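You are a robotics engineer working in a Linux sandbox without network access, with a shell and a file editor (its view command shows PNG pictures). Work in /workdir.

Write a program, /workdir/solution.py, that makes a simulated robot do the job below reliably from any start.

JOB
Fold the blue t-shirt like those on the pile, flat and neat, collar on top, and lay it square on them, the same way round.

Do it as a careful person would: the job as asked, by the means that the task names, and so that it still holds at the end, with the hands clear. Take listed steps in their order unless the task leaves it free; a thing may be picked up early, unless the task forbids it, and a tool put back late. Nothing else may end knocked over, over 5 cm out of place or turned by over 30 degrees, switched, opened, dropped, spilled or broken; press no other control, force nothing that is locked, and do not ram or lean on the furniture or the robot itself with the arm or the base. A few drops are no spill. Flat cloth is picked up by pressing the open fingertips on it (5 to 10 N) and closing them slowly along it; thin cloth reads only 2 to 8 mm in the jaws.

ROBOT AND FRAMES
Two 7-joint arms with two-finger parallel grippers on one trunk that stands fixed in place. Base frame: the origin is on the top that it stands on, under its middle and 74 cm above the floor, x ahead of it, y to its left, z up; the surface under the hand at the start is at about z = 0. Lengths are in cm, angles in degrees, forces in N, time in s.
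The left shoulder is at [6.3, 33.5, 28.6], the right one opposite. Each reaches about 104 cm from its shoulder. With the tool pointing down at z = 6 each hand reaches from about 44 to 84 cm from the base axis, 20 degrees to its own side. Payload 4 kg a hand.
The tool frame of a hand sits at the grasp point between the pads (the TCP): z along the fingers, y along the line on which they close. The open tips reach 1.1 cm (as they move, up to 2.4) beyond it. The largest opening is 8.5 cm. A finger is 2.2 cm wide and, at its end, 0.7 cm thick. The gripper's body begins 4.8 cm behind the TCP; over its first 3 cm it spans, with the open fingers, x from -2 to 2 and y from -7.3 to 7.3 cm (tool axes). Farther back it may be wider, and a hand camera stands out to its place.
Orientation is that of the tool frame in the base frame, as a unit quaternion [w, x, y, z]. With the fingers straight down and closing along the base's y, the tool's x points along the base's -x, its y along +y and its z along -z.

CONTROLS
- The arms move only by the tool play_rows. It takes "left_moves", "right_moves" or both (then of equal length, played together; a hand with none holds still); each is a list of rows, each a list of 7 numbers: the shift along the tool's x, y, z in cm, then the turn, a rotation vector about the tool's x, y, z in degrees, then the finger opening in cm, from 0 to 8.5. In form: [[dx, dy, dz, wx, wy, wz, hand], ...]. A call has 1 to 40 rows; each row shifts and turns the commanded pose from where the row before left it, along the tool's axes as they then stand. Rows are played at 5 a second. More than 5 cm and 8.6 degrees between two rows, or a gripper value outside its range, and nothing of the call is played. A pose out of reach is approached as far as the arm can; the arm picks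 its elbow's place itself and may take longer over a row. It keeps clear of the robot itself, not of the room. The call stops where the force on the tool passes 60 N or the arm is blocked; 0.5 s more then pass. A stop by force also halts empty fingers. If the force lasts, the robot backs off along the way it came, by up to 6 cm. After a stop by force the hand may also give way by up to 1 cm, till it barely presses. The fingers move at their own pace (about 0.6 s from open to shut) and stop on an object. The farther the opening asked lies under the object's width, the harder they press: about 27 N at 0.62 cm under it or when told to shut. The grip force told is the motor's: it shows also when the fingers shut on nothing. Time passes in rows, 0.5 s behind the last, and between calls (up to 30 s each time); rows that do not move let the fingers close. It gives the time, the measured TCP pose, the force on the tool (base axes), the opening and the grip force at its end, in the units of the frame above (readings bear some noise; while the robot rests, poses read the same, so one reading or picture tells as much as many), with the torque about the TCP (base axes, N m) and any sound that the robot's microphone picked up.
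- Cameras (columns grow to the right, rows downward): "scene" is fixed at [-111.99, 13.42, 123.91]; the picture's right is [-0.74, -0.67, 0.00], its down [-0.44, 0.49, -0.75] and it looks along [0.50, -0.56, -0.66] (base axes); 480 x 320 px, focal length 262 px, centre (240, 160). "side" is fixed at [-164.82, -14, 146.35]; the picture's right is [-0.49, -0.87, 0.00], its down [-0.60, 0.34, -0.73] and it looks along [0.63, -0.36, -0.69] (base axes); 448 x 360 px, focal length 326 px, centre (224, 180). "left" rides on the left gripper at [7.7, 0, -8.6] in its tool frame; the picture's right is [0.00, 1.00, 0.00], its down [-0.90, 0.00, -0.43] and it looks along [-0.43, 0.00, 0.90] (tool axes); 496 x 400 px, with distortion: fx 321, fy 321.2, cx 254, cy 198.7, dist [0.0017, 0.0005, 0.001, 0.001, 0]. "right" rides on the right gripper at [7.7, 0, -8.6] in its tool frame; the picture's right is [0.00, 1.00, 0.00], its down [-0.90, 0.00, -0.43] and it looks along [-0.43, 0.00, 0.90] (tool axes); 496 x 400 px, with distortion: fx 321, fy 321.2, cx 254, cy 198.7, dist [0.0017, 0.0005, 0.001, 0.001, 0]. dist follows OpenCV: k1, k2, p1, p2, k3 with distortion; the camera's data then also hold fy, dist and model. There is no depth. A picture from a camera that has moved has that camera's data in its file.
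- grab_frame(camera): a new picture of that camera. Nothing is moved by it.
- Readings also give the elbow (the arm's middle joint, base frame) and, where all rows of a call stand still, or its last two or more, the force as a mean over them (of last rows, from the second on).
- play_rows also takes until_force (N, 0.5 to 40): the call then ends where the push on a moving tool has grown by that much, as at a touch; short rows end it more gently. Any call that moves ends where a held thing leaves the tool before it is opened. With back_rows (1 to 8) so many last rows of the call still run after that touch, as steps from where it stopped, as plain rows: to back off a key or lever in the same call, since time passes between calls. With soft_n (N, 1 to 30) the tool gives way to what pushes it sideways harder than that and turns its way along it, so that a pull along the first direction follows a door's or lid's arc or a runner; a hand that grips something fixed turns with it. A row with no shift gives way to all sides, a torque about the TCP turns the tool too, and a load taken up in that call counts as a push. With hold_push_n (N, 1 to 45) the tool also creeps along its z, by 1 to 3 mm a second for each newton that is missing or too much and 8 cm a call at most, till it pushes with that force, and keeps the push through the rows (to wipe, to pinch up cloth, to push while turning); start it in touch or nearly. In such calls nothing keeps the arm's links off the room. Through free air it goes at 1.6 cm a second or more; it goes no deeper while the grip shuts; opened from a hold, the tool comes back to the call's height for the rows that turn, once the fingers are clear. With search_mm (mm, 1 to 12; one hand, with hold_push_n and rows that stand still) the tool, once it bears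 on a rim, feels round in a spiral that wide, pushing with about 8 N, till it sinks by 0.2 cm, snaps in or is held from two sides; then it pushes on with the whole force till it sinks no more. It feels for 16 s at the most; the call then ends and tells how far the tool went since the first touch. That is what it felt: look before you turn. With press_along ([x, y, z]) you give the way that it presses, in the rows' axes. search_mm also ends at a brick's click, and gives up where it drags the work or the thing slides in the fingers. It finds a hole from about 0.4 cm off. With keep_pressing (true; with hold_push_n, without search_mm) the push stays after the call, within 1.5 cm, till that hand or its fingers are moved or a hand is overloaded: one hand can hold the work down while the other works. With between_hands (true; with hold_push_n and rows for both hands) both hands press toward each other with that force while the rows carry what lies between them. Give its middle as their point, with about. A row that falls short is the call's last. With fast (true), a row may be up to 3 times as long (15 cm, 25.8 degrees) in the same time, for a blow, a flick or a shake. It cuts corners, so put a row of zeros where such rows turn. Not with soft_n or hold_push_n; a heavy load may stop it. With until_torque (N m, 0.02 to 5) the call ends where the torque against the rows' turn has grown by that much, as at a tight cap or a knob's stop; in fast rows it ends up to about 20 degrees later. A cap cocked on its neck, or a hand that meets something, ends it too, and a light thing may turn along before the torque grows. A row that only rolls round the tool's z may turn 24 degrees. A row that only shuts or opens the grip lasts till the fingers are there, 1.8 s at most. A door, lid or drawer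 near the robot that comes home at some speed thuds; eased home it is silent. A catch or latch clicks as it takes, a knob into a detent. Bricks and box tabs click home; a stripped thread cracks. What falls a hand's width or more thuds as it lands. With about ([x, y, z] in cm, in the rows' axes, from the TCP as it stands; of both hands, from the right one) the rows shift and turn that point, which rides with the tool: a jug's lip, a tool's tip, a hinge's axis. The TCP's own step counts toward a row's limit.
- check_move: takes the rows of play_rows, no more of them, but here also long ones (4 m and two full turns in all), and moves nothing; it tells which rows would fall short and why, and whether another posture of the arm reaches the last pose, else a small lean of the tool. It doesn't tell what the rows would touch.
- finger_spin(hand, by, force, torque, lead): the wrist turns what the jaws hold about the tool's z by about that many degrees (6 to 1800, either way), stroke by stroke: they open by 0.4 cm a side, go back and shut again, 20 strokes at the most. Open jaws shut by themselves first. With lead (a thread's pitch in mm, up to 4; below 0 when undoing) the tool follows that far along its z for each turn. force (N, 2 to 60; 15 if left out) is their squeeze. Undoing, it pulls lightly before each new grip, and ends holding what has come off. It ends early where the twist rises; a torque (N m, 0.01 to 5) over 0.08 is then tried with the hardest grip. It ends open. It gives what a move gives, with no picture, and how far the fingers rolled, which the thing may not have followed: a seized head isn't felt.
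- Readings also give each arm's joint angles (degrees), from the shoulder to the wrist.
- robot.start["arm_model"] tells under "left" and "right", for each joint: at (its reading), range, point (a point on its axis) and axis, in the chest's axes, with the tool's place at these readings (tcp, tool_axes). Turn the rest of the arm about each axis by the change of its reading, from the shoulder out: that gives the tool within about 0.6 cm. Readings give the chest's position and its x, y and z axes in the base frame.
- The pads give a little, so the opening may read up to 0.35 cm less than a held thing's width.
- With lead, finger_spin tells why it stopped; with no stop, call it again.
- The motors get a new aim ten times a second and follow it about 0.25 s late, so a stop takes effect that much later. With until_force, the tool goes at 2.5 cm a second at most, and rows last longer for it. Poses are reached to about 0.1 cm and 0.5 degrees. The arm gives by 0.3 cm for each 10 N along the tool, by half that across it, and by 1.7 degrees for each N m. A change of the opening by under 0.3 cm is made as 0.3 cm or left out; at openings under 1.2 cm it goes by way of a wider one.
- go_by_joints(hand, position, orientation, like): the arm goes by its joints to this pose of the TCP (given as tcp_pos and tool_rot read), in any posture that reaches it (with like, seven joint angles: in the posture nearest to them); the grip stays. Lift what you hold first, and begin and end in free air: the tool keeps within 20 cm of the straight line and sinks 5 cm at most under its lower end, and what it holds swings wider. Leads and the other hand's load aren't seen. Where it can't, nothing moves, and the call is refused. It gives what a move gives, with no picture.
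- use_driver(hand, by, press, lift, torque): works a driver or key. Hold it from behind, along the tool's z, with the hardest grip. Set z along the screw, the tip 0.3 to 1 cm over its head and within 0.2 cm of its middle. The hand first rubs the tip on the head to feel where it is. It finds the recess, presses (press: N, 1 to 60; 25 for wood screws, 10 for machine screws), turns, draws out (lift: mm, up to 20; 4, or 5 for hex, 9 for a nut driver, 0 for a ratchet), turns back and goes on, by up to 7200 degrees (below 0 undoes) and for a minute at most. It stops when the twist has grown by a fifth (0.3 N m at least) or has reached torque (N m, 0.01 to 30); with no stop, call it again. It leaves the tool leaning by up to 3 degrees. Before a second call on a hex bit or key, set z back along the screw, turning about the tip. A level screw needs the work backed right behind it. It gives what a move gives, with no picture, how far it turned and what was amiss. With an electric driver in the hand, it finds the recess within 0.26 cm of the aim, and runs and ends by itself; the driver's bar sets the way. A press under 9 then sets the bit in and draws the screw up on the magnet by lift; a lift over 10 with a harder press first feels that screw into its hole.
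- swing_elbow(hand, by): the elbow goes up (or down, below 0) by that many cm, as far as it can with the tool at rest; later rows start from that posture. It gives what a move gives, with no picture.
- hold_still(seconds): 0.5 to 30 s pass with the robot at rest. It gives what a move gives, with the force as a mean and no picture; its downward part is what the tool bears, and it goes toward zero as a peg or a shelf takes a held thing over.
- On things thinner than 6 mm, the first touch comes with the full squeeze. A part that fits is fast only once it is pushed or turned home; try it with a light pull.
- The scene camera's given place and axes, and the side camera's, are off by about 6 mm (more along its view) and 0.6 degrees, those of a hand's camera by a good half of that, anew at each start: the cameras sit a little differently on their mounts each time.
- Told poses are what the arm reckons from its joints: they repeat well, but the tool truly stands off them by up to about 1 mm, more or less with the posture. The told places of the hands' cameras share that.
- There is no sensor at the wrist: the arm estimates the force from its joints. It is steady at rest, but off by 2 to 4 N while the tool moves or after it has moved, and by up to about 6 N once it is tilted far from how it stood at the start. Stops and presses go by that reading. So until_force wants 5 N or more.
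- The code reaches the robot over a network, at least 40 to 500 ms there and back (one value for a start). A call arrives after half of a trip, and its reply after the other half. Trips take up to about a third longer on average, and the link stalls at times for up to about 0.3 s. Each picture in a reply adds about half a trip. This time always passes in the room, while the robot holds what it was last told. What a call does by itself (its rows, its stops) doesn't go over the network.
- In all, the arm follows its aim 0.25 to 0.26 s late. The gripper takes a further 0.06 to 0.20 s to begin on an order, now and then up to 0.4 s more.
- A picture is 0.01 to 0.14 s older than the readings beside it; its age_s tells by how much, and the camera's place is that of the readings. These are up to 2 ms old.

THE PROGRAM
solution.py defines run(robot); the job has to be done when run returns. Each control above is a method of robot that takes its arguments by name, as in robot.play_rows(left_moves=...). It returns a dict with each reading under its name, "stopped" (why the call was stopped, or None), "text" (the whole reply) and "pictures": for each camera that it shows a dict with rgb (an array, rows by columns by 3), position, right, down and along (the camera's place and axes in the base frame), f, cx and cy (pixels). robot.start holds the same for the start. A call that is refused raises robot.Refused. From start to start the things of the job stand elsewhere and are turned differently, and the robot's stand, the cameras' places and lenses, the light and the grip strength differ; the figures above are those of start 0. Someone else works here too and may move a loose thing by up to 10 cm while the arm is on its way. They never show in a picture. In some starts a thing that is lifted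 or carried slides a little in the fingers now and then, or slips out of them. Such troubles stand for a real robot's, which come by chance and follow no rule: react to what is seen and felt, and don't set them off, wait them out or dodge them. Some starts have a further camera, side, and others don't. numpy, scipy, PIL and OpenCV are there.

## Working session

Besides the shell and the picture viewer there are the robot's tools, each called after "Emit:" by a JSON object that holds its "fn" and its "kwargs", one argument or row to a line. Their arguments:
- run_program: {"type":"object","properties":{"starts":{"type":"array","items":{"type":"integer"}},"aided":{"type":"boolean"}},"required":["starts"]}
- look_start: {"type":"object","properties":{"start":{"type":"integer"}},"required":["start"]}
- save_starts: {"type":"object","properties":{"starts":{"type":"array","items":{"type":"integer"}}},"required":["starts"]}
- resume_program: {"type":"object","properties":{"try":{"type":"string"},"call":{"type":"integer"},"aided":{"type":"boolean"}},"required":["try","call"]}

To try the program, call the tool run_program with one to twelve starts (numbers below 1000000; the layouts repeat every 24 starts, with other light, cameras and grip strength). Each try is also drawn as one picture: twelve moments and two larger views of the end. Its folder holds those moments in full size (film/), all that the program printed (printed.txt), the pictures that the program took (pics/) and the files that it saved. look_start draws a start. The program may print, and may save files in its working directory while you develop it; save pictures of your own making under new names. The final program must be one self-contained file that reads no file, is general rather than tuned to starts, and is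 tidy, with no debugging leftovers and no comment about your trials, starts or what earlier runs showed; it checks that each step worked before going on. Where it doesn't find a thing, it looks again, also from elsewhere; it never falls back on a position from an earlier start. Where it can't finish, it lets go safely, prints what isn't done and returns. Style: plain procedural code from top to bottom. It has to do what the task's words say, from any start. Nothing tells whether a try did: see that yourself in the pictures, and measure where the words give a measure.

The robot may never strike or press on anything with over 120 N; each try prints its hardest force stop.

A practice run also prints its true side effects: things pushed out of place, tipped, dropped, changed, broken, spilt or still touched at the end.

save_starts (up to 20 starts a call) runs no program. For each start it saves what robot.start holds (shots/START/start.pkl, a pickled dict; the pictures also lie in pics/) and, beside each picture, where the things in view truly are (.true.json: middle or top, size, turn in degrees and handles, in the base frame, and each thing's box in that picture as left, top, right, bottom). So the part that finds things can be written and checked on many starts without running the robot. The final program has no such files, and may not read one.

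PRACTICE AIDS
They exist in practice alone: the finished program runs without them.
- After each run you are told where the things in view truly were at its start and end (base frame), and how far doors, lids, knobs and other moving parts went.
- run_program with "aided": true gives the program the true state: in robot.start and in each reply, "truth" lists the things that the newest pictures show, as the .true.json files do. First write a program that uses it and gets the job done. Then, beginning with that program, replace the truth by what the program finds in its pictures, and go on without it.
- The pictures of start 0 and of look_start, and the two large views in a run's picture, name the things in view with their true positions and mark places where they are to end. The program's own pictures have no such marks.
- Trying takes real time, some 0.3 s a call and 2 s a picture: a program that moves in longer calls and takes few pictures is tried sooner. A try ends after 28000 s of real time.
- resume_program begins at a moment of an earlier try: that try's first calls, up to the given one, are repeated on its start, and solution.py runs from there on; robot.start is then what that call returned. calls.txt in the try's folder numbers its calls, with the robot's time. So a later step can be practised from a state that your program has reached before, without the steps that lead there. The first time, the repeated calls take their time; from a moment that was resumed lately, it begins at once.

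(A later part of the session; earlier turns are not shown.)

```bash
cd /workdir && cat runs/025_start0/log.txt | tail -40; cat job.py
```

```text
   cam 6
   * shifts [[-0.4, 0.2], [-0.6, -0.0]]
[42s t=22.3] play  l:[54.1, 47.2, 2.8] [1, -9, 97] Fz4.9 o0.56 r:[25.3, 45.1, 2.7] [-9, 1, 175] Fz5.7 o0.49
      J [87, 44, 13, 100, -22, 28, 23] dE4 c0 [-3, 36, 7, 122, -7, 31, 10] dE2 c0 lerr0 w31 rerr1 w47
[54s t=23.4] wait  l:[54.1, 47.2, 2.8] [1, -9, 97] Fz4.7 o0.56 r:[25.3, 45.1, 2.7] [-9, 1, 175] Fz5.8 o0.49
      J [87, 44, 13, 100, -22, 28, 23] dE4 c0 [-3, 36, 7, 122, -7, 31, 10] dE2 c0
   * centre 48.0
   plan left [0, 0, 0, 0, 0, 0, 0, 0, 4, 51, 72] worst [70.9, 13.4, 71.2] [60.  0. 93.]
[138s t=28.7] play  l:[69.9, 35.9, 32.2] [0, -15, 93] Fz-0.9 o0.36 r:[26.2, 36.4, 32.2] [0, 0, 172] Fz-2.4 o0.49
      J [93, -7, 15, 112, -1, 60, 10] dE2 c0 [9, 8, 7, 95, -1, 77, -9] dE0 c0 lerr1 w13 rerr1 w50
[159s t=30.8] posture  l:[69.8, 35.9, 32.2] [0, -15, 93] Fz-0.6 o0.36 r:[26.2, 36.4, 32.1] [0, 0, 172] Fz-2.0 o0.49
      J [71, -6, -4, 111, -5, 61, 14] dE0 c0 [9, 8, 7, 95, -1, 77, -9] dE0 c0
   wanted left [ 69.  -6.  -5. 112.  -5.  61.  14.]
[215s t=35.7] play  l:[70.8, 13.4, 71.2] [60, 0, 93] Fz0.6 o0.36 r:[27.5, 13.5, 71.2] [60, -1, 171] Fz-2.3 o0.43
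      J [45, -17, -31, 69, 49, 100, 32] dE12 c70 [37, 7, 0, 52, 35, 71, -42] dE1 c0 lerr3 w13 rerr1 w54
[225s t=36.9] wait  l:[70.8, 13.4, 71.1] [60, 0, 93] Fz0.7 o0.36 r:[27.5, 13.5, 71.2] [60, -1, 171] Fz-2.2 o0.43
      J [45, -17, -31, 69, 49, 100, 32] dE12 c70 [37, 7, 0, 52, 34, 70, -42] dE1 c0
   own [[23.9, 11.6, 70.5], [71.1, 10.1, 68.1], [73.9, 10.3, 17.3], [20.4, 7.3, 17.3]] neck [47.1, 9.3, 7.0] open 0.1 top 72.5
   plan left [53, 18, 18, 39, 35, 24, 3, 0, 0, 0, 0, 0, 0, 0, 0, 0, 0, 0, 0, 0] worst [70.4, 9.3, 71.1] [60. 15. 93.]
[339s t=47.7] play  l:[68.5, 19.7, 9.4] [-15, 7, 93] Fz1.5 o0.32 r:[26.5, 20.2, 9.6] [0, 0, 172] Fz-1.8 o0.43
      J [38, 29, -9, 118, -2, 48, 42] dE3 c0 [19, 39, 5, 93, -4, 49, -21] dE1 c0 lerr0 w13 rerr2 w41
[356s t=49.0] play  l:[68.5, 13.6, 3.7] [-15, 15, 93] Fz2.4 o0.32 r:[26.3, 13.5, 3.8] [0, 0, 171] Fz0.4 o0.43
      J [37, 40, -4, 115, 6, 46, 42] dE2 c0 [22, 50, 5, 80, -5, 50, -24] dE1 c0 lerr0 w13 rerr1 w34
[382s t=52.2] play  l:[68.5, 9.5, 13.7] [-15, 15, 93] Fz0.7 o3.01 r:[26.3, 9.5, 13.7] [0, 0, 171] Fz-0.6 o3.04
      J [32, 28, -3, 110, 6, 63, 48] dE1 c1 [23, 47, 5, 66, -4, 67, -26] dE1 c3 lerr1 w11 rerr0 w32
[385s t=55.2] play  l:[53.9, 20.1, 45.6] [-2, -12, 45] Fz-0.4 o8.51 r:[-7.3, 36.1, 44.1] [21, -9, 157] Fz-1.9 o8.51
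      J [28, 13, -19, 66, -6, 94, 88] dE3 c0 [-14, 32, 12, 43, -6, 83, -1] dE1 c0 rerr1 w38 lerr2 w13
   cam 7
Traceback (most recent call last):
  File "solution.py", line 749, in g
    try: f(robot)
         ~^^^^^^^
  File "solution.py", line 1171, in run
    frame, rim, inner = back_frame(frame)
                        ~~~~~~~~~~^^^^^^^
  File "solution.py", line 1030, in back_frame
    slope = edge_line(*[axis[(np.abs(x) < 19) & (y > 26)] for axis in (x, y)])[1]
            ~~~~~~~~~~~~~~~~~~~~~~~~~~~~~~~~~~~~~~~~~~~~~~~~~~~~~~~~~~~~~~~~~~^^^
TypeError: 'NoneType' object is not subscriptable



# ---------------------------------------------------------------- the job

def look(targets, height=52.0):
    """Bring hand cameras over points of the table and take their pictures."""
    goals = dict(state["pose"])
    for hand, xy in targets.items():
        waits = other(hand) in targets and goals[other(hand)] is state["pose"][other(hand)]
        goals[hand] = view_pose(hand, xy, height, None, None if waits else goals[other(hand)])
    go({hand: goals[hand] for hand in targets}, 8.5)
    return [picture(hand) for hand in targets]


def locate_wall():
    cams = [prepared(hand, state["reply"]) for hand in HANDS]
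    for shift, lean in ((8, 0), (6, 20), (0, 20)):
        state["wall"] = find_wall(cams)
        if state["wall"]:
            return cams
        travel({hand: [state["pose"][hand] + [-shift, 0, shift, lean, 0, 0]] for hand in HANDS})
        cams += [picture(hand) for hand in HANDS]
    raise Trouble("the wall behind the table was not found")


def pile_in(cams, near, half, top):
    view = top_view(cams, near, half, top - 0.8)
    shapes = [folded_shape(view, *found) for found in find_prints(view)]
    return min(filter(None, shapes), key=lambda shape: np.linalg.norm(shape["sun"] - near), default=None)


def on_pile(xy, margin):
    pile = state["pile"]
    offset = np.abs(local(pile["frame"], xy) - [0, pile["length"] / 2])
    return (offset < np.array([pile["width"], pile["length"]]) / 2 + margin).all(-1)


def unfolded_cloth(view):
    """The pieces of blue cloth that lie on the table apart from the pile."""
    out = from_wall(view["xy"])
    return blobs(view["blue"] & ~on_pile(view["xy"], 2.0) & (out > 0) & (out < TABLE_DEPTH), 60)


def locate_pile(cams):
    """Search along the table for the pile, measure it from above and feel its height."""
    for left, right in ((-35, -75), (-10, -50), (15, -100)):
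        cams += look({"left": spot(left, 36), "right": spot(right, 44)})
        found = find_prints(top_view(cams, spot(-45, 35), 85, 3.0))
        for frame, cloth in sorted(found, key=lambda item: item[1].sum()):
            close = look({"right": frame[0]}, 54.0)
            state["pile"] = pile_in(close, frame[0], 35, 3.0)
            if state["pile"]:
                anchor(place(state["pile"]["frame"], 0, state["pile"]["length"] / 2))  # dbg
                touch = level_pose("right", np.r_[state["pile"]["sun"], 12], [state["pose"]["right"][5]])
                go({"right": touch}, 0.0)
                play(steps_through({"right": [moved(touch, [0, 0, -11.5])]}, 0.5), until_force=6)
                state["top"] = state["pose"]["right"][2] - touch_height(touch)
                travel({"right": [touch]})
                state["pile"] = pile_in(close, frame[0], 35, state["top"]) or state["pile"]
                show("pile", state["pile"], state["top"])  # dbg
                return cams + close
    raise Trouble("the pile was not found")


def corners_in(cams, near, half):
    view = top_view(cams, near, half, 0.2)
    return [corner for cloth in unfolded_cloth(view) for corner in square_corners(*outline(view, cloth))]


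def locate_hem(cams):
    """The hem's two corners, each with the direction of the hem there."""
    view = top_view(cams, spot(-30, 35), 85, 2.0)
    pieces = unfolded_cloth(view)
    near = view["xy"][pieces[0]].mean(0) if pieces else spot(0, 35)
    for along, out, height in ((0, 3, 54), (-10, 8, 48), (10, 8, 48), (0, -8, 54)):
        cam = look({"left": near + spot(along, out) - spot(0, 0)}, height)
        corners = corners_in(cam, near, 45)
        show("corners", [(c["tip"], c["flaw"]) for c in corners])  # dbg
        pairs = [(a, b) for a in corners for b in corners if 24 < along_wall(a["tip"] - b["tip"])
                 and np.linalg.norm(b["tip"] - a["tip"]) < 52]
        if pairs:
            hem = dict(zip(HANDS, min(pairs, key=lambda pair: pair[0]["flaw"] + pair[1]["flaw"])))
            for hand, corner in hem.items():
                across = hem[other(hand)]["tip"] - corner["tip"]
                corner["hem"] = max(corner["back"], corner["ahead"], key=lambda edge: edge @ across)
            return hem
    raise Trouble("the hem's corners were not found")


def holds(hand):
    return 0.1 < state["opening"][hand] < 1.8


def inside(corner):
    return corner["tip"] + 2.8 * (corner["back"] + corner["ahead"])


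def take_hem(hem):
    """Look at both corners again from close by, and pinch them."""
    for _ in range(4):
        grasps = best_pair(*[ridge_poses(hand, inside(hem[hand]), hem[hand]["hem"], 25) for hand in HANDS])[0]
        show("grasps", [g[3:].round().tolist() for g in grasps.values()])  # dbg
        hover = {hand: view_pose(hand, inside(hem[hand]), 27.0, [grasps[hand][5]]) for hand in HANDS}
        go(hover, 8.5)
        shifts = {}
        for hand in HANDS:
            seen = corners_in([picture(hand)], hem[hand]["tip"], 25)
            shifts[hand] = min((c["tip"] - hem[hand]["tip"] for c in seen), key=np.linalg.norm, default=np.full(2, 99))
        show("shifts", [s.round(1).tolist() for s in shifts.values()])  # dbg
        if max(map(np.linalg.norm, shifts.values())) < 3:
            grasps = {hand: moved(grasps[hand], np.r_[shifts[hand], 0]) for hand in HANDS}
            pinch(grasps)
            if all(map(holds, HANDS)):
                return grasps
            let_go()
        go({"right": view_pose("right", state["pile"]["sun"], 54.0)})
        hem = locate_hem([])
    raise Trouble("the hem was not picked up")


def easiest(hand, choice, beside=None, room=0.0):
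    """The least strained of some poses with their costs, and its whole cost."""
    costs = strain(hand, choice[0], beside, room) + choice[1]
    return choice[0][costs.argmin()], costs.min()


def lay_place():
    """Where along the wall the shirt can be spread out and folded, clear of the pile and of the robot."""
    def cost(along):
        clash = sum(max(0.0, 31 - abs(along_wall(foot) - along)) ** 2
                    for foot in (np.zeros(2), *SHOULDER.values()) if from_wall(foot) < 50)
        for hand, x in (("left", 20), ("right", -20)):
            upright = np.r_[0, 0, 0, 0, 0, heading(spot(along + x, 44) - SHOULDER[hand][:2]) + 180]
            poses, leaning = loose(spot(along + x, 44, 29), upright, 0, LEVEL)
            clash += (strain(hand, poses) + 6 * leaning).min()
        clash += ridge_pair(spot(along - 24, 18), spot(along - 21, 39), spot(0, 1) - spot(0, 0), 45)[1]
        clash += ridge_pair(spot(along - 11.5, 16), spot(along - 11.5, 39))[1]
        return clash + 0.3 * max(0.0, first + 42 - along) ** 2 + 0.15 * along

    first = along_wall(state["pile"]["sun"])
    return min(first + np.arange(24, 64, 2.0), key=cost)


def lay_face_down(grasps):
    """Hang the shirt out by its hem, lay its upper half on its face and the lower half on that."""
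    centre = lay_place()
    show("centre", centre - along_wall(state["pile"]["sun"]))  # dbg

    def level(out, height, lean=0):
        return (spot(centre + V.span, out, height), spot(centre - V.span, out, height), lean * state["wall"][0])

    left, right = tips()
    middle = from_wall((left + right) / 2)
    carry(grasps, [(left + 5 * UP, right + 5 * UP, LEVEL), level(middle - 10, 30), level(22, 58), level(12, 70)], 5.0, loose)
    wait(0.6)
    film()  # dbg
    carry(grasps, [level(V.touch, 70), level(V.touch + 1, 68), level(V.touch + V.trail * 0.6, 64.5), level(V.touch + V.trail, 61), level(V.touch + 25, 52),
                   level(V.turn - 8, 38), level(V.turn, 27), level(V.turn - 5, 26),
                   level(V.end + 4, 5, -30), level(V.end, 1.5, -45)], 3.5, loose)
    let_go(sweep=V.sweep * state["wall"][0])
    return spot(centre, 5), -state["wall"][0]


def overview(near, z):
    """Look down on a place with the hand on its side, the other one being up and out of the way."""
    first = along_wall(state["pile"]["sun"])
    hand, aside = ("left", spot(first - 8, 36, 42)) if along_wall(near) > first + 20 else ("right", spot(first + 50, 20, 36))
    aside = level_pose(other(hand), aside, state["pose"][other(hand)][5] + np.arange(-90, 91, 15))
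    yaws = heading(state["wall"][0]) + np.array([-180, 180] if hand == "right" else [-180, 0, 180, 360])
    go({other(hand): aside, hand: view_pose(hand, near, 56.0, yaws, aside)}, 8.5)
    return top_view([picture(hand)], near, 45, z)


def neck_middle(rim):
    """The x about which the line of shoulders and collar is most nearly symmetric."""
    marks = np.arange(-22, 22.1, 0.5)
    line = np.array([rim[np.abs(rim[:, 0] - x) < 0.4, 1].min(initial=40.0) for x in marks])
    shifts, arm = np.arange(-4, 4.1, 0.25), np.arange(2, 13, 0.5)
    flaws = [np.interp(x + arm, marks, line) - np.interp(x - arm, marks, line) for x in shifts]
    return shifts[np.argmin([np.abs(flaw - np.median(flaw / arm) * arm * 0.5).mean() for flaw in flaws])]


def side_edge(rim, side, top, bottom):
    x = side * rim[(side * rim[:, 0] > 7) & (rim[:, 1] > top) & (rim[:, 1] < bottom), 0]
    return np.median(x[x > x.max() - 2.5]) if len(x) > 4 else None


def end_edge(rim):
    return np.median(rim[(np.abs(rim[:, 0]) < 10) & (rim[:, 1] > 25), 1])


def back_frame(frame):
    """The frame at the collar of the shirt that lies on its face, its rim in that frame, and the view."""
    view = overview(place(frame, 0, 17), 0.6)
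    cloth = min(unfolded_cloth(view), key=lambda piece: np.linalg.norm(view["xy"][piece].mean(0) - place(frame, 0, 20)))
    rim, real = outline(view, cloth)
    rim = rim[real & ~on_pile(rim, 2.5)]
    x, y = local(frame, rim).T
    slope = edge_line(*[axis[(np.abs(x) < 19) & (y > 26)] for axis in (x, y)])[1]
    frame = frame[0], direction(heading(frame[1]) + np.degrees(np.arctan(slope)))
    flat = local(frame, rim)
    length = end_edge(flat)
    left, right = (side_edge(flat, side, length - 7, length - 2) for side in (1, -1))
    flat = flat - [(left - right) / 2, 0]
    collar = np.mean([flat[(side * flat[:, 0] > 3) & (side * flat[:, 0] < 11), 1].min() for side in (1, -1)])
    frame = place(frame, (left - right) / 2 + 0.5 * neck_middle(flat), collar), frame[1]
    show("shirt", frame, length - collar, left + right, neck_middle(flat))  # dbg
    return frame, local(frame, rim), local(frame, view["xy"][cv2.erode(cloth.astype(np.uint8), disc(2.4)) > 0])


def take_fold(left, right, gap=4.0, drift=LEVEL, surface=0.0):
    """Pinch a ridge along the line through two points of the cloth."""
    grasps = ridge_pair(left, right)[0]
    go({hand: moved(grasps[hand], [0, 0, 9 + surface]) for hand in HANDS}, gap)
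    pinch(grasps, gap, surface, {hand: drift for hand in HANDS})
    return grasps


def fold_side_over(frame, rim, inner):
    """Turn the right side, with its sleeve, over onto the back."""
    line, length = -V.half, end_edge(rim)
    inward = -left_of(frame[1])
    sleeve = inner[np.argmin(inner[:, 0] + 0.2 * np.abs(inner[:, 1] - 11) + 20 * (inner[:, 1] > 15))]
    ends = sleeve, np.array([2.6 - side_edge(rim, -1, length - 7, length - 2), length - 3.2])
    show("flap", [e.round(1).tolist() for e in ends])  # dbg
    grasps = ridge_pair(*[place(frame, *end) for end in ends], frame[1], 45)[0]
    go({hand: moved(grasps[hand], [0, 0, 9]) for hand in HANDS}, 4.0)
    pinch(grasps, 4.0, 0.0, {hand: 2 * inward for hand in HANDS})

    def turned(angle, lean):
        radii = [line - x - 2 - V.spare * angle / 180 for x, _ in ends]
        return (*[place(frame, line - r * np.cos(np.radians(angle)), y, 0.3 + angle / 140 + 0.8 * r * np.sin(np.radians(angle)))
                  for r, (_, y) in zip(radii, ends)], lean * inward)

    carry(grasps, [turned(angle, lean) for angle, lean in ((25, 0), (60, -10), (90, -20), (120, -35), (150, -50), (180, -55))], 2.5, supple)
    let_go(sweep=V.sweep * inward)


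def turn_over(frame, rim):
    """Lift the folded side, draw the shirt along and turn it onto its other side's flap."""
    length, inward = end_edge(rim), -left_of(frame[1])
    rows = V.row, length - 3.5
    edges = [side_edge(rim, -1, y - 2, y + 2) for y in rows]
    show("side", edges, length)  # dbg
    grasps = take_fold(*[place(frame, V.inset - x, y) for x, y in zip(edges, rows)], V.gap, V.drift * inward)
    radii = [V.half + (V.half + x) / 2 - V.taken for x in edges]
    hinge = along_wall(state["pile"]["sun"]) + V.park - along_wall(place(frame, V.half, 20))

    def at(share, across, height, lean=0):
        return (*[place(frame, hinge + share * r + across, y, height * r + 1) for r, y in zip(radii, rows)], lean * inward)

    first = [place(frame, V.inset + 1 - x, y, 4) for x, y in zip(edges, rows)]
    carry(grasps, [(*first, LEVEL), at(0, -V.half - hinge + 8, 0.7), at(0, -V.lead, 0.86), at(0, -3, 0.95, -10), at(0.2, 0, 0.85, -20),
                   at(0.85, -0.5, 0.17, -50), at(1, -0.5, 0.02, -55)], 3.5)
    let_go()
    return place(frame, hinge + V.half, 0), frame[1]


def front_frame(near, z):
    view = overview(near, z)
    prints = sorted(find_prints(view), key=lambda found: np.linalg.norm(found[0][0] - near))
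    if not prints or np.linalg.norm(prints[0][0][0] - near) > 20:
        raise Trouble("the shirt's print was not found")
    frame, (rim, real) = prints[0][0], outline(view, prints[0][1])
    rim = rim[real & ~on_pile(rim, 1.5)]
    frame = place(frame, 0, -17.5), frame[1]
    show("shirt", frame)  # dbg
    return frame, local(frame, rim)


def squared(frame, rim):
    """The frame that the package's own edges give, and its length and width."""
    rim = np.array([place(frame, *point) for point in rim])
    for _ in range(2):
        flat = local(frame, rim)
        length = end_edge(flat)
        low = [side_edge(flat, side, length - 8, length - 3) for side in (1, -1)]
        high = [side_edge(flat, side, 9, 15) for side in (1, -1)]
        top, bottom = place(frame, (high[0] - high[1]) / 2, 12), place(frame, (low[0] - low[1]) / 2, length - 5.5)
        frame = top - 12 * unit(bottom - top), unit(bottom - top)
        show("package", frame, length, high, low)  # dbg
    return frame, length


def lay_on_pile(frame, rim):
    pile, top = state["pile"], state["top"]
    frame, length = squared(frame, rim)
    way = -1 if V.finish == "a" else 1
    row, half = (length - 3.6 if way > 0 else V.yoke), V.hold
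    hang = (row if way > 0 else length - row) - V.jaw / 2
    down = (pile["length"] - length) / 2 - V.over
    turn = wrap(heading(pile["frame"][1]) - heading(frame[1]))
    base = row - V.jaw / 2 * way
    goal = base + down

    def here(y, height, x=0):
        return place(frame, x + half, y, height), place(frame, x - half, y, height), LEVEL

    def there(y, height, lean=0):
        ends = [place(pile["frame"], side * (half + 0.3), y, height) for side in (1, -1)]
        short = max(0.0, np.linalg.norm(ends[0] - SHOULDER["left"]) - REACH + 1.5)
        return *[end + short * unit((SHOULDER["left"] - ends[0]) * [1, 1, 0]) for end in ends], -way * lean * pile["frame"][1]

    far = there(goal, top + 1.5) if way > 0 else there(goal + hang, top + hang)
    choices, endings = [], []
    for hand, start, stop in zip(HANDS, here(row, 0), far):
        poses, costs = ridge_poses(hand, start, left_of(frame[1]))
        ends = [easiest(hand, hinged(stop, grasp, turn, LEVEL)) for grasp in poses]
        choices.append((poses, costs + (1 if way > 0 else 0.1) * np.array([cost for _, cost in ends])))
        endings.append(np.array([pose for pose, _ in ends]))
    grasps, cost = best_pair(*choices, clashes(*endings))
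    show("final grasps", cost, [g[3:].round().tolist() for g in grasps.values()])  # dbg
    go({hand: moved(grasps[hand], [0, 0, 9]) for hand in HANDS}, V.jaw)
    pinch(grasps, V.jaw, 0.0, {hand: -V.jaw / 2 * way * frame[1] for hand in HANDS})
    if way < 0:
        start = goal + hang + V.drag
        carry(grasps, [here(base + 1, 4), here(base + 10, 17), here(base + hang - 5, hang + 2),
                       here(base + hang - 5, hang + 9), there(start - 8, top + hang + 5)], 4.0, supple)
        film("scene", "side")  # dbg
        carry(grasps, [there(start, top + hang + 3), there(start - 1, top + hang - 1), there(start - 8, top + hang - 4), there(start - 17, top + hang - 10),
                       there(goal + 1 - V.back, top + 7, 10), there(goal - V.back / 2, top + 4, 5), there(goal, top + 1.0)], 3.0, supple)
    else:
        high = hang - V.foot
        behind = local(pile["frame"], place(frame, 0, 17))[1]
        carry(grasps, [here(base - 1.5, 4), here(base - 8, 16), here(17, high), there(behind, high)], 3.5)
        film("scene", "side")  # dbg
        carry(grasps, [there(0, high + 1), there(10, high + top), there(20, high + top - 2), there(goal - 4, top + 11, 10),
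                       there(goal - 1, top + 4, 15), there(goal, top + 1.3, 15)], 3.0)
    let_go(gap=4.0)


@guarded  # dbg
def run(robot):
    pick_variant(robot)  # dbg
    state.update(robot=robot, pose={}, opening={}, white={}, grip={hand: 8.5 for hand in HANDS})
    note(robot.start)
    cams = locate_pile(locate_wall())
    truth_table(robot)  # dbg
    frame = lay_face_down(take_hem(locate_hem(cams)))
    frame, rim, inner = back_frame(frame)
    fold_side_over(frame, rim, inner)
    view = overview(place(frame, 0, 20), 0.8)
    rim, real = outline(view, min(unfolded_cloth(view), key=lambda piece: np.linalg.norm(view["xy"][piece].mean(0) - place(frame, 0, 20))))
    rim = local(frame, rim[real])
    show("shirt", frame)  # dbg
    middle = place(state["pile"]["frame"], 0, 14)
    frame = turn_over(frame, rim)
    lay_on_pile(*front_frame(place(frame, 0, 16), 1.0))
    overview(middle, 5)
    show("end", 0)  # dbg
    film("scene", "side")  # dbg
```

```bash
cd /workdir && cat core.py motion.py dbg.py
```

```text
"""Fold the crumpled blue t-shirt and lay it on the pile of folded ones."""
from itertools import product

import cv2
import numpy as np
from scipy.spatial.distance import cdist
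from scipy.spatial.transform import Rotation

HANDS = ("left", "right")
SHOULDER = {"left": np.array([6.0, 33.0, 28.6]), "right": np.array([6.0, -33.0, 28.6])}
UPPER_ARM, FOREARM, HAND_LENGTH = 42.1, 31.4, 31.0
CAMERA_IN_TOOL = np.array([7.7, 0.0, -8.6])
SIGHT_IN_TOOL = np.array([-0.25, 0.0, 0.97])    # the middle of what the fingers leave of the picture
TIP = 2.35          # shut fingertips beyond the TCP
UP = np.array([0.0, 0.0, 1.0])
COLUMN = np.outer([-24, -16, -8, 0], UP)        # an arm's foot, from its shoulder
GIRTH = np.array([7, 8, 9, 10, 11, 12, 11, 10, 9, 8, 7, 7, 7, 7, 6.5, 4])   # room around an arm's points
CHANGE = np.array([0.12, 0.12, 0.12, 0.06, 0.06, 0.04])     # weights of a change of pose
SAFE_HEIGHT = 20.0
REACH = 103.8       # of the fingertips from the shoulder
LEVEL = np.zeros(2)
TABLE_DEPTH = 68.0
PX = 5.0            # pixels per cm in top views

state = {}


class Trouble(Exception):
    """A step did not work."""


def unit(v):
    v = np.asarray(v, float)
    return v / max(np.linalg.norm(v), 1e-9)


def units(rows):
    return rows / np.maximum(np.linalg.norm(rows, axis=-1, keepdims=True), 1e-9)


def heading(v):
    return np.degrees(np.arctan2(v[1], v[0]))


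def direction(degrees):
    return np.array([np.cos(np.radians(degrees)), np.sin(np.radians(degrees))])


def left_of(v):
    return np.array([-v[1], v[0]])


def wrap(degrees):
    return (degrees + 180.0) % 360.0 - 180.0


def from_wall(xy):
    return state["wall"][1] - np.asarray(xy)[..., :2] @ state["wall"][0]


def along_wall(xy):
    return np.asarray(xy)[..., :2] @ left_of(state["wall"][0])


def spot(along, out, *height):
    """The point so far to the left of the robot, along the wall, and so far out from the wall."""
    normal, distance = state["wall"]
    return np.r_[along * left_of(normal) + (distance - out) * normal, height]


# A shirt's frame is its origin and the direction from its collar down; x runs across it, to the left.

def place(frame, x, y, *height):
    return np.r_[frame[0] - x * left_of(frame[1]) + y * frame[1], height]


def local(frame, xy):
    return (np.asarray(xy)[..., :2] - frame[0]) @ np.c_[-left_of(frame[1]), frame[1]]


# ---------------------------------------------------------------- seeing

def project(cam, points):
    d = np.asarray(points, float) - np.asarray(cam["position"])
    depth = d @ np.asarray(cam["along"])
    safe = np.maximum(depth, 1e-3)
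    x, y = d @ np.asarray(cam["right"]) / safe, d @ np.asarray(cam["down"]) / safe
    if cam.get("dist") is not None:
        k1, k2, p1, p2, k3 = cam["dist"]
        r = np.minimum(x * x + y * y, 2.0)
        g = 1 + k1 * r + k2 * r * r + k3 * r ** 3
        x, y = (x * g + 2 * p1 * x * y + p2 * (r + 2 * x * x),
                y * g + p1 * (r + 2 * y * y) + 2 * p2 * x * y)
    uv = np.stack([cam["cx"] + cam["f"] * x, cam["cy"] + cam.get("fy", cam["f"]) * y], -1)
    uv[depth < 1] = -1000
    return uv


def to_plane(cam, u, v, z):
    rays = (np.outer((u - cam["cx"]) / cam["f"], cam["right"])
            + np.outer((v - cam["cy"]) / cam.get("fy", cam["f"]), cam["down"]) + cam["along"])
    reach = (z - cam["position"][2]) / np.minimum(rays[:, 2:], -1e-3)
    return (np.asarray(cam["position"]) + rays * reach)[:, :2]


def table_colour(rgb):
    pixels = rgb.reshape(-1, 3).astype(float)
    plain = (np.ptp(pixels, axis=1) < 0.35 * pixels[:, 0]) & (pixels[:, 0] > pixels[:, 2]) & (pixels[:, 0] > 70)
    return np.median(pixels[plain], 0) if plain.sum() > 500 else np.array([155.0, 148.0, 130.0])


def colours(rgb):
    """Masks of the shirts' blue and of the yellow print, in a picture whose table is grey."""
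    r, g, b = cv2.split(cv2.GaussianBlur(rgb.astype(np.float32), (0, 0), 0.8))
    blue = b - r > 0.2 * (b + r) + 3
    greener = cv2.GaussianBlur(blue * (g - r - 0.38 * (b - r)), (0, 0), 3) > 0.5
    return blue & ~greener, (r - b > 0.25 * (r + b)) & (g > 0.7 * r) & (r > 80)


def top_view(cams, middle, half, z):
    """The plane at height z as seen from above; rows run along the base's x, columns along its y."""
    steps = (np.arange(int(2 * half * PX)) + 0.5) / PX - half
    x, y = np.meshgrid(middle[0] + steps, middle[1] + steps, indexing="ij")
    points = np.stack([x, y, np.full_like(x, z)], -1)
    rgb, best = np.zeros(x.shape + (3,), np.uint8), np.zeros(x.shape)
    for cam in cams:
        uv = project(cam, points).astype(np.float32)
        free = cv2.remap(cam["free"], uv[..., 0], uv[..., 1], cv2.INTER_NEAREST)
        steep = free * (cam["position"][2] - z) / np.linalg.norm(points - cam["position"], axis=-1)
        take = steep > best
        rgb[take] = cv2.remap(cam["rgb"], uv[..., 0], uv[..., 1], cv2.INTER_LINEAR)[take]
        best = np.maximum(best, steep)
    blue, yellow = colours(rgb)
    seen = best > 0
    return {"rgb": rgb, "seen": seen, "blue": blue & seen, "yellow": yellow & seen,
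            "xy": points[..., :2], "origin": points[0, 0, :2]}


def at(view, layer, xy):
    index = np.rint((np.asarray(xy) - view["origin"]) * PX).astype(int)
    index = np.clip(index, 0, layer.shape[0] - 1)
    return layer[index[..., 0], index[..., 1]]


def disc(radius):
    size = 2 * int(round(radius * PX)) + 1
    return cv2.getStructuringElement(cv2.MORPH_ELLIPSE, (size, size))


def blobs(mask, least_area):
    """Filled connected pieces of a mask, the largest first."""
    contours, _ = cv2.findContours(mask.astype(np.uint8), cv2.RETR_EXTERNAL, cv2.CHAIN_APPROX_NONE)
    found = []
    for contour in sorted(contours, key=cv2.contourArea, reverse=True):
        if cv2.contourArea(contour) >= least_area * PX * PX:
            found.append(cv2.drawContours(np.zeros(mask.shape, np.uint8), [contour], -1, 1, -1) > 0)
    return found


def outline(view, mask, spacing=0.25):
    """A blob's rim as evenly spaced points, counter-clockwise, and which of them are truly its rim."""
    contours, _ = cv2.findContours(mask.astype(np.uint8), cv2.RETR_EXTERNAL, cv2.CHAIN_APPROX_NONE)
    rim = max(contours, key=cv2.contourArea)[:, 0, ::-1] / PX + view["origin"]
    rim = (np.roll(rim, 1, 0) + rim + np.roll(rim, -1, 0)) / 3
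    if np.sum(rim[:, 0] * np.roll(rim[:, 1], -1) - rim[:, 1] * np.roll(rim[:, 0], -1)) < 0:
        rim = rim[::-1]
    closed = np.vstack([rim, rim[:1]])
    length = np.r_[0, np.cumsum(np.linalg.norm(np.diff(closed, axis=0), axis=1))]
    marks = np.arange(0, length[-1], spacing)
    rim = np.c_[np.interp(marks, length, closed[:, 0]), np.interp(marks, length, closed[:, 1])]
    inner = cv2.erode(view["seen"].astype(np.uint8), disc(0.6), borderValue=0)
    return rim, at(view, inner, rim) > 0


def fit_line(points):
    middle = points.mean(0)
    _, spread, axes = np.linalg.svd(points - middle, full_matrices=False)
    along = axes[0] * np.sign(axes[0] @ (points[-1] - points[0]) + 1e-9)
    return middle, along, spread[1] / np.sqrt(len(points))


def square_corners(rim, real, arm=7.0, slack=16.0, rough=0.16):
    """Convex corners of about a right angle with two straight edges."""
    n, k = len(rim), int(arm / 0.25)
    back, ahead = np.roll(rim, k, 0) - rim, np.roll(rim, -k, 0) - rim
    angle = np.degrees(np.arctan2(ahead[:, 0] * back[:, 1] - ahead[:, 1] * back[:, 0],
                                  (ahead * back).sum(1))) % 360
    found = []
    for i in np.nonzero(angle < 125)[0]:
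        near = np.arange(i - k, i + k + 1) % n
        if angle[i] > angle[near[k // 2:-(k // 2)]].min() or not real[near].all():
            continue
        p, a, rough_a = fit_line(rim[near[k - 3::-1]])
        q, b, rough_b = fit_line(rim[near[k + 3:]])
        spread = np.degrees(np.arccos(np.clip(a @ b, -1, 1)))
        if abs(spread - 90) < slack and max(rough_a, rough_b) < rough:
            tip = p + a * np.linalg.solve(np.c_[a, -b], q - p)[0]
            found.append({"tip": tip, "back": a, "ahead": b, "index": i,
                          "flaw": abs(spread - 90) / slack + (rough_a + rough_b) / rough})
    return found


def find_wall(cams):
    """The wall's foot: a thin dark line with plain, light surfaces on both sides."""
    points, weights = [], []
    for cam in cams:
        rgb = cv2.GaussianBlur(cam["rgb"].astype(np.float32), (0, 0), 1.2)
        grey = rgb.mean(2)
        closed = cv2.morphologyEx(grey, cv2.MORPH_CLOSE, np.ones((15, 15), np.uint8))
        plain = ((rgb.max(2) - rgb.min(2) < 0.26 * rgb.max(2)) & (closed > 0.6 * np.median(grey))
                 & (rgb[..., 2] < 1.28 * rgb[..., 0]))
        plain = cv2.erode(plain.astype(np.uint8) & cam["free"], np.ones((21, 21), np.uint8))
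        depth = 1 - grey / np.maximum(closed, 1)
        v, u = np.nonzero((depth > 0.06) & (plain > 0))
        points.append(to_plane(cam, u, v, 0.0))
        weights.append(np.minimum(depth[v, u], 0.25))
    points, weights = np.vstack(points), np.concatenate(weights)
    best = (0.0, 0.0, 0.0)
    for angle in np.arange(-90, 90, 0.5):
        votes, edges = np.histogram(points @ direction(angle), np.arange(20, 110, 0.25), weights=weights)
        votes = np.convolve(votes, np.ones(3), "same")
        if votes.max() > best[0]:
            best = (votes.max(), angle, edges[votes.argmax()] + 0.125)
    return (direction(best[1]), best[2]) if best[0] > 25 else None


def find_prints(view):
    """Frames of the prints in view, with the cloth around each: a sun, with lettering below it."""
    found = []
    for cloth in blobs(view["blue"], 300):
        inner = cv2.erode(cloth.astype(np.uint8), disc(1.0)) > 0
        discs = cv2.morphologyEx((view["yellow"] & inner).astype(np.uint8), cv2.MORPH_OPEN, disc(0.8))
        for sun in blobs(discs, 6):
            centre = view["xy"][sun].mean(0)
            away = np.linalg.norm(view["xy"] - centre, axis=-1)
            ring = inner & view["seen"] & (away > 5.4) & (away < 12.5)
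            red = view["rgb"][..., 0]
            letters = view["xy"][ring & ~view["yellow"] & (red > 1.5 * np.median(red[ring]))]
            if len(letters) > 6 * PX * PX:
                middle, along, _ = fit_line(letters)
                down = left_of(along) * np.sign(left_of(along) @ (middle - centre))
                found.append(((centre, down), cloth))
    return found


def edge_line(along, across):
    """Offset and slope of a straight edge, from points of which a few may stray."""
    if len(along) < 24:
        return None
    half = len(along) // 2
    order = np.argsort(along)
    a, b = order[:half], order[-half:]
    slope = np.median((across[b] - across[a]) / np.maximum(along[b] - along[a], 1e-3))
    return np.median(across - slope * along), slope


def collar_height(x, y):
    """Where the collar's two tips lie along a shirt, from rim points in its print's frame."""
    tips = [y[(side * x > 3) & (side * x < 11) & (y < -10) & (y > -25)] for side in (-1, 1)]
    return None if min(map(len, tips)) < 12 else np.mean([tip.min() for tip in tips])


def folded_shape(view, frame, cloth):
    """Frame at the collar, width and length of a folded shirt that is seen whole."""
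    rim, real = outline(view, cloth)
    for _ in range(2):
        x, y = local(frame, rim[real]).T
        near = (np.abs(x) < 10) & (y > 9) & (y < 25)
        end = edge_line(x[near], y[near])
        if end is None:
            return None
        frame = (frame[0], direction(heading(frame[1]) + np.degrees(np.arctan(end[1]))))
    x, y = local(frame, rim[real]).T
    sides = [x[(side * x > 8) & (side * x < 19) & (y > -10) & (y < end[0] - 3)] for side in (-1, 1)]
    collar = collar_height(x, y)
    if collar is None or min(map(len, sides)) < 40:
        return None
    right, left = map(np.median, sides)
    return {"frame": (place(frame, (left + right) / 2, collar), frame[1]), "sun": frame[0],
            "width": left - right, "length": end[0] - collar}


# ---------------------------------------------------------------- moving
# A pose is [x, y, z, lean x, lean y, yaw]: the fingers lean from straight down toward
# (lean x, lean y), in degrees, and the yaw is not wrapped, as the wrist has end stops.

def rotation(pose):
    pose = np.asarray(pose, float)
    lean = Rotation.from_rotvec(pose[..., [4, 3, 2]] * [1, -1, 0], degrees=True)
    spin = Rotation.from_rotvec(pose[..., [5, 5, 5]] * [0, 0, 1], degrees=True)
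    return lean * spin * Rotation.from_euler("y", 180, degrees=True)


def other(hand):
    return HANDS[hand == "left"]


def note(reply):
    """Take over the readings of a reply."""
    for hand in HANDS:
        tcp = np.array(reply[hand + "_tcp_pos"], float)
        turn = Rotation.from_quat(np.roll(reply[hand + "_tool_rot"], -1))
        axis = turn.apply([0, 0, 1])
        lean = unit(axis[:2]) * np.degrees(np.arccos(np.clip(-axis[2], -1, 1)))
        yaw = heading((Rotation.from_rotvec([-lean[1], lean[0], 0], degrees=True) * turn).apply([-1, 0, 0]))
        if hand in state["pose"]:
            expected = state["pose"][hand][5]
        else:
            last_joint = reply[hand + "_joint angles"][6] * (1 if hand == "right" else -1)
            expected = heading(tcp - HAND_LENGTH * axis - SHOULDER[hand]) + 180 + last_joint
        state["pose"][hand] = np.r_[tcp, lean, expected + wrap(yaw - expected)]
        state["opening"][hand] = reply[hand + "_opening"]
    state["reply"] = reply
    return reply


def arm_joints(hand, poses):
    """Elbow and wrist of an arm that keeps its elbow up, the tool's axes, and the wrist's distance."""
    axes = rotation(poses).as_matrix()
    wrist = poses[:, :3] - HAND_LENGTH * axes[:, :, 2]
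    span = np.linalg.norm(wrist - SHOULDER[hand], axis=1, keepdims=True)
    out = (wrist - SHOULDER[hand]) / span
    up = units(UP - out * out[:, 2:])
    held = np.clip(span, 11, UPPER_ARM + FOREARM - 0.1)
    ahead = (UPPER_ARM ** 2 - FOREARM ** 2 + held ** 2) / (2 * held)
    elbow = SHOULDER[hand] + out * ahead + up * np.sqrt(np.maximum(UPPER_ARM ** 2 - ahead ** 2, 0))
    return elbow, wrist, axes, span[:, 0]


def arm_points(hand, poses):
    """Points along the arm, from the shoulder to the gripper's body, and last the camera."""
    elbow, wrist, axes, _ = arm_joints(hand, poses)
    shoulder, palm = np.broadcast_to(SHOULDER[hand], elbow.shape), poses[:, :3] - 7 * axes[:, :, 2]
    links = ((shoulder, elbow, 6), (elbow, wrist, 5), (wrist, palm, 4))
    points = [a + (b - a) * (i + 1) / n for a, b, n in links for i in range(n)]
    return np.stack(points + [poses[:, :3] + axes @ CAMERA_IN_TOOL], 1)


def wrist_angles(hand, poses):
    """The arm's bearing, how far the wrist bends, and how far it and its last joint are twisted."""
    elbow, wrist, axes, _ = arm_joints(hand, poses)
    out = wrist - SHOULDER[hand]
    forearm, side = units(wrist - elbow), units(np.cross(UP, out))
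    local = np.stack([np.cross(side, forearm), side, forearm], 1) @ axes
    bend = np.degrees(np.arccos(np.clip(local[:, 2, 2], -1, 1)))
< truncated lines 346-536 >
...if lasts[0] > len(poses) else max(lasts[0] - 3, 4)


def go(goals, gap=None):
    """Take free hands to poses, on an arc about their shoulders."""
    count = 2 + int(max(np.linalg.norm((goal - state["pose"][hand]) * [1, 1, 1, 0.3, 0.3, 0.2])
                        for hand, goal in goals.items()) / 9)
    choices = {}
    for hand, goal in goals.items():
        start, shoulder = state["pose"][hand], SHOULDER[hand][:2]
        radii = [np.linalg.norm(pose[:2] - shoulder) for pose in (start, goal)]
        bearings = [heading(pose[:2] - shoulder) for pose in (start, goal)]
        farther, higher, lean_x, lean_y = grid([-8, 0, 8], [0, 8], np.arange(-45, 46, 15), np.arange(-45, 46, 15))
        choices[hand] = []
        for share in np.arange(1, count) / count:
            out = direction(np.interp(share, [0, 1], bearings))
            pose = np.r_[shoulder + np.interp(share, [0, 1], radii) * out, (start + share * (goal - start))[2:]]
            pose[2] = max(pose[2], min(SAFE_HEIGHT, start[2] + 9 * count * share, goal[2] + 9 * count * (1 - share)))
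            detour = np.c_[np.outer(farther, out), higher, lean_x, lean_y, 0 * higher]
            choices[hand].append((pose + detour, 0.2 * ((detour * CHANGE) ** 2).sum(1)))
        choices[hand].append((goal[None], 0.0))
    travel(plan(choices), None if gap is None else {hand: gap for hand in goals}, 10.0)


def steps_through(ways, pace):
    """Cut the hands' ways, given by equally many poses, into poses one row apart."""
    at_now = {hand: state["pose"][hand] for hand in ways}
    steps = {hand: [] for hand in ways}
    for leg in zip(*ways.values()):
        goal = dict(zip(ways, leg))
        changes = [goal[hand] - at_now[hand] for hand in ways]
        count = int(np.ceil(max(max(np.linalg.norm(c[:3]) / pace, np.linalg.norm(c[3:5]) / 9.0,
                                    abs(c[5]) / 15.0, 0.01) for c in changes)))
        for hand, change in zip(ways, changes):
            steps[hand] += [at_now[hand] + change * (i + 1) / count for i in range(count)]
        at_now = goal
    return steps


def play(steps, grips=None, **options):
    """Play poses one row apart; grips holds an opening, or one for each row, for a hand."""
    count = len(next(iter(steps.values())))
    grips = {hand: np.broadcast_to((grips or {}).get(hand, state["grip"][hand]), count) for hand in steps}
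    for first in range(0, count, 40):
        moves = {}
        for hand, poses in steps.items():
            rows, before = [], state["pose"][hand]
            for pose, grip in zip(poses[first:first + 40], grips[hand][first:first + 40]):
                back = rotation(before).inv()
                rows.append([*back.apply(pose[:3] - before[:3]).tolist(),
                             *(back * rotation(pose)).as_rotvec(degrees=True).tolist(), float(grip)])
                before = pose
            moves[hand + "_moves"] = rows
            state["grip"][hand] = rows[-1][6]
            state["pose"][hand] = before
        predict(steps, first)  # dbg
        reply = note(state["robot"].play_rows(**moves, **(options or {"fast": True})))
        log("play")  # dbg
        if reply["stopped"] and "until_force" not in options:
            raise Trouble("a move was stopped: %s" % reply["stopped"])


def travel(ways, grips=None, pace=5.0):
    """Move along the ways, halting where an arm needs another posture."""
    steps = steps_through(ways, pace)
    while all(steps.values()):
        count = min(safe_steps(hand, poses) if state.get("wall") else len(poses) for hand, poses in steps.items())
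        play({hand: poses[:count] for hand, poses in steps.items()}, grips)
        steps = {hand: poses[count:] for hand, poses in steps.items()}


def wait(seconds):
    note(state["robot"].hold_still(seconds=seconds))
    log("wait")  # dbg


def prepared(hand, reply):
    """A hand's picture with the table turned grey, and a mask of what the robot itself leaves free."""
    cam = dict(reply["pictures"][hand])
    white = state["white"].setdefault(hand, table_colour(cam["rgb"]))
    cam["rgb"] = np.clip(cam["rgb"] * (140 / white), 0, 255).astype(np.uint8)
    cam["position"] = np.asarray(cam["position"], float)
    free = np.zeros(cam["rgb"].shape[:2], np.uint8)
    free[2:-2, 2:-2] = 1
    pose, half = state["pose"][hand], state["opening"][hand] / 2
    end = TIP + 0.1 - 0.07 * half ** 2
    for side in (-1, 1):
        finger = [(x, side * y, z) for x in (-1.3, 1.3)
                  for y, z in ((half - 0.3, end), (half + 1.2, end), (half - 0.3, -4.5), (half + 4.2, -4.5))]
        corners = project(cam, pose[:3] + rotation(pose).apply(finger))
        cv2.fillConvexPoly(free, cv2.convexHull(corners.astype(np.int32)), 0)
    links = [(np.zeros(3), 100 * UP, 3.0)]
    for arm in HANDS:
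        elbow, at_now = np.array(state["reply"][arm + "_elbow"]), state["pose"][arm]
        links += [(SHOULDER[arm] * [1, 1, 0], SHOULDER[arm], 5.5), (SHOULDER[arm], elbow, 6.0)]
        if arm != hand:
            wrist, palm, camera = at_now[:3] + rotation(at_now).apply(
                [[0, 0, -HAND_LENGTH], [0, 0, -7], CAMERA_IN_TOOL])
            links += [(elbow, wrist, 6.0), (wrist, palm, 6.0), (palm, camera, 4.0), (palm, at_now[:3], 4.0)]
    for start, stop, radius in links:
        points = np.linspace(start, stop, 25)
        for (u, v), depth in zip(project(cam, points), (points - cam["position"]) @ cam["along"]):
            if depth > 8:
                cv2.circle(free, (int(u), int(v)), int(cam["f"] * radius / depth), 0, -1)
    cam["free"] = free
    return cam


def picture(hand):
    cam = prepared(hand, state["robot"].grab_frame(camera=hand))
    keep(cam)  # dbg
    return cam


def touch_height(pose):
    """Height of the TCP over a surface on which the fingertips rest."""
    lean = np.radians(np.linalg.norm(pose[3:5]))
    return TIP * np.cos(lean) + 1.0 * np.sin(lean)


def pinch(poses, gap=4.0, surface=0.0, drift=None):
    """Come down on the cloth with open fingers and gather it; a hand may drift as it closes."""
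    low = {hand: np.r_[pose[:2], surface + touch_height(pose), pose[3:]] for hand, pose in poses.items()}
    for hand, way in steps_through({hand: [pose, moved(pose, [0, 0, 7])] for hand, pose in low.items()}, 5.0).items():
        safe_steps(hand, way)
    steps = steps_through({hand: [moved(pose, [0, 0, 2.5])] for hand, pose in low.items()}, 5.0)
    coming = len(next(iter(steps.values())))
    heights = [1.0, 0.3, -0.1, -0.12, -0.1, -0.06, -0.02, 0.02, 0.09]
    rubs = [0, 0, 0, 0, 0, 0, 0.15, -0.1, 0.1]      # a row that stood still would wait for the fingers
    shut = np.array([0, 0, 0, 0, 0.2, 0.4, 0.6, 0.8, 1])
    for hand, pose in low.items():
        way, ridge = (drift or {}).get(hand, np.zeros(2)), direction(pose[5])
        steps[hand] += [moved(pose, np.r_[way * s + ridge * r, h]) for s, r, h in zip(shut, rubs, heights)]
    play(steps, {hand: gap * (1 - np.r_[np.zeros(coming), shut]) for hand in poses})
    wait(0.5)


def pose_of(position, turn, near_yaw):
    """Poses from rotations, with the yaw nearest to the given one."""
    axis = turn.apply([0, 0, 1])
    size = np.degrees(np.arccos(np.clip(-axis[..., 2:], -1, 1)))
    lean = axis[..., :2] / np.maximum(np.linalg.norm(axis[..., :2], axis=-1, keepdims=True), 1e-9) * size
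    upright = Rotation.from_rotvec(lean[..., [1, 0, 0]] * [-1, 1, 0], degrees=True) * turn
    side = upright.apply([-1, 0, 0])
    yaw = near_yaw + wrap(np.degrees(np.arctan2(side[..., 1], side[..., 0])) - near_yaw)
    return np.concatenate([position, lean, yaw[..., None]], -1)


def supple(tip, grasp, turn, toward):
    return hinged(tip, grasp, turn, toward, 2.4)


def hinged(tip, grasp, turn, toward, give=1.0):
    """Poses, with their costs, of a hand that holds a fold; the fold is a hinge for it."""
    hinge, skew, twist = grid(np.arange(-84, 85, 6), give * np.arange(-30, 31, 10), give * np.arange(-24, 25, 12))
    turns = (Rotation.from_rotvec(np.outer(turn + twist, UP), degrees=True)
             * Rotation.from_rotvec(np.outer(hinge, np.r_[direction(grasp[5]), 0]), degrees=True)
             * rotation(grasp) * Rotation.from_rotvec(np.outer(skew, [0, 1, 0]), degrees=True))
    wanted = toward @ direction(grasp[5] + turn + 90)
    return (pose_of(tip - TIP * turns.apply([0, 0, 1]), turns, grasp[5] + turn),
            0.0015 * (hinge - wanted) ** 2 + 0.02 * (skew ** 2 + twist ** 2) / give ** 2)


def loose(tip, grasp, turn, toward):
    """Poses, with their costs, of a hand that holds a corner, which bends any way."""
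    lean_x, lean_y, twist = grid(*[np.arange(-75, 76, 15)] * 3)
    poses = np.c_[np.zeros((len(twist), 3)), lean_x, lean_y, grasp[5] + turn + twist]
    poses[:, :3] = tip - tip_of(poses)
    cost = 0.0005 * ((lean_x - toward[0]) ** 2 + (lean_y - toward[1]) ** 2 + twist ** 2)
    allowed = np.hypot(lean_x, lean_y) < 85
    return poses[allowed], cost[allowed]


def carry(grasps, stations, pace=4.0, holding=hinged):
    """Take cloth held at two places through stations of (left tip, right tip, wanted lean)."""
    before = np.r_[tip_of(state["pose"]["left"]), tip_of(state["pose"]["right"]), 0, 0]
    first = heading(grasps["left"][:2] - grasps["right"][:2])
    turn = np.mean([state["pose"][hand][5] - grasps[hand][5] for hand in HANDS])
    choices = {hand: [] for hand in HANDS}
    for station in map(np.concatenate, stations):
        count = int(np.linalg.norm((station - before)[:6].reshape(2, 3), axis=1).max() / (2 * pace)) + 1
        for left, right, toward in (np.split(s, [3, 6]) for s in np.linspace(before, station, count + 1)[1:]):
            turn += wrap(heading(left - right) - first - turn)
            choices["left"].append(holding(left, grasps["left"], turn, toward))
            choices["right"].append(holding(right, grasps["right"], turn, toward))
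        before = station
    travel(plan(choices), None, pace)


def tips():
    return [tip_of(state["pose"][hand]) for hand in HANDS]


def let_go(hands=HANDS, gap=3.0, rise=10.0, sweep=LEVEL):
    """Open, sweep over what was held to lay it flat, or else draw back from under it, and go up."""
    steps = {}
    for hand in hands:
        pose = state["pose"][hand]
        away = sweep if np.any(sweep) else -3 * rotation(pose).apply([0, 0, 1])[:2]
        steps[hand] = [moved(pose, [0, 0, z]) for z in (0.15, 0.3, 0.45)]
        steps[hand] += [moved(pose, np.r_[away * share, 0.3]) for share in (0.3, 0.65, 1)]
        steps[hand] += [moved(pose, np.r_[away, rise * share]) for share in (0.2, 0.55, 1)]
    play(steps, {hand: gap for hand in hands})


import time, builtins, traceback, sys
LOGF = [None]
def print(*a, **k):
    if os.environ.get('FAKE'): return builtins.print(*a)
    if LOGF[0] is None: LOGF[0] = open('log.txt', 'w')
    builtins.print(*a, file=LOGF[0], flush=True)
def guarded(f):
    def g(robot):
        try: f(robot)
        except Exception as e:
            print(traceback.format_exc()); builtins.print('EXC', repr(e)[:150])
    return g
T0 = time.time()
TB = {}
def table(ang, D, pile):
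    n = direction(ang); t = left_of(n)
    TB.update(n=n, t=t, D=D, u0=np.array(pile[:2]) @ t, ang=ang); state['wall'] = (n, D)
def T(u, w, z=None):
    p = TB['t'] * (u + TB['u0']) + TB['n'] * (TB['D'] - w)
    return p if z is None else np.r_[p, z]
def UW(p):
    p = np.array(p, float)
    if not TB: return p[:3].round(1).tolist()
    return np.r_[p[:2] @ TB['t'] - TB['u0'], TB['D'] - p[:2] @ TB['n'], p[2:3]].round(1).tolist()
def log(tag):
    r = state['reply']
    print(f"[{time.time()-T0:.0f}s t={r.get('t')}] {tag}", r['stopped'] or '', *[f"{h[0]}:{UW(r[h+'_tcp_pos'])} {state['pose'][h][3:].round().astype(int).tolist()} Fz{r[h+'_ft_force'][2]} o{r[h+'_opening']}" for h in HANDS], *[f'{k}: {v}' for k, v in r.items() if 'reach' in k or 'sound' in k or 'short' in k or 'clear' in k], flush=True)
    print('      J', *[f"{np.round(r[h+'_joint angles']).astype(int).tolist()} dE{np.linalg.norm(arm_joints(h,state['pose'][h][None])[0][0]-r[h+'_elbow']):.0f} c{strain(h,state['pose'][h][None],state['pose'][other(h)])[0]:.0f}" for h in HANDS], *[f"{h[0]}err{np.abs(q-r[h+'_joint angles']).max():.0f} w{w:.0f}" for h,(q,w) in state.pop('pred',{}).items()])
def log_truth(r):
    for t in r.get('truth', []):
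        if t['name'] == 'blue t-shirt':
            s = f"   own {[UW(c) for c in t['own_corners']]} neck {UW(t['neck'])} open {t['lies_open']} top {t['top_z']}"
            if s != state.get('tr'): print(s); state['tr'] = s
def begin(robot):
    state.update(robot=robot, pose={}, opening={}, grip={}, white={})
    note(robot.start)
    state['grip'] = {h: (0.0 if state['opening'][h] < 1.5 else min(8.5, state['opening'][h])) for h in HANDS}
def snap(*cams):
    for c in cams:
        try: picture(c)
        except state['robot'].Refused: pass
def hold(s):
    note(state['robot'].hold_still(seconds=s)); log('hold')

def log_plan(ways, choices):
    for h in choices:
        c = [strain(h, p[None], q)[0] for p, q in zip(ways[h], ways[other(h)])]
        if max(c) > 8 or VERBOSE: print('   plan', h, np.round(c).astype(int).tolist(), 'worst', UW(ways[h][int(np.argmax(c))]), ways[h][int(np.argmax(c))][3:].round())
VERBOSE = False

import pickle, os
NK = [0]
def keep(cam):
    NK[0] += 1
    pickle.dump((cam, dict(state['pose']), state.get('wall')), open(f'cam{NK[0]:02d}.pkl', 'wb'))
    print('   cam', NK[0])
def truth_table(robot):
    tr = robot.start.get('truth')
    if not tr: return
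    pile = max((t for t in tr if t['name'].startswith('folded')), key=lambda t: t['centre'][2], default=None)
    if pile: print('   true pile', UW(pile['centre']), pile['yaw'] + 90 - TB['ang'])
def anchor(xy):
    w = state['wall']; table(heading(w[0]), w[1], xy); state['wall'] = w
    print('   R', UW(SHOULDER['right']), 'pole', UW([0, 0]), 'L', UW(SHOULDER['left']))
def film(*cams):
    for c in cams or ('scene',):
        try: log_truth(state['robot'].grab_frame(camera=c))
        except state['robot'].Refused: pass
def show(tag, *xs):
    def f(x):
        if isinstance(x, dict): return {k: f(v) for k, v in x.items() if k not in ('cloth', 'view')}
        if isinstance(x, tuple) and len(x) == 2 and np.shape(x[0]) == np.shape(x[1]) == (2,): return ('F', UW(x[0]), round(float(wrap(heading(-x[1]) - heading(state['wall'][0]))), 1))
        if isinstance(x, (list, tuple)): return [f(v) for v in x]
        if isinstance(x, np.ndarray): return UW(x) if x.ndim == 1 else x.round(1).tolist()
        return round(float(x), 2) if isinstance(x, (float, np.floating)) else x
    print('   *', tag, *[f(x) for x in xs], flush=True)

def predict(steps, first):
    state['pred'] = {}
    if not state.get('wall'): return
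    for h, poses in steps.items():
        q = np.array([state['reply'][h + '_joint angles']], float); w = 99
        for p in poses[first:first + 40]:
            q = follow(h, q, p); w = min(w, from_wall(linkage(h, q)[0][0, 3]))
        state['pred'][h] = q[0], w
```

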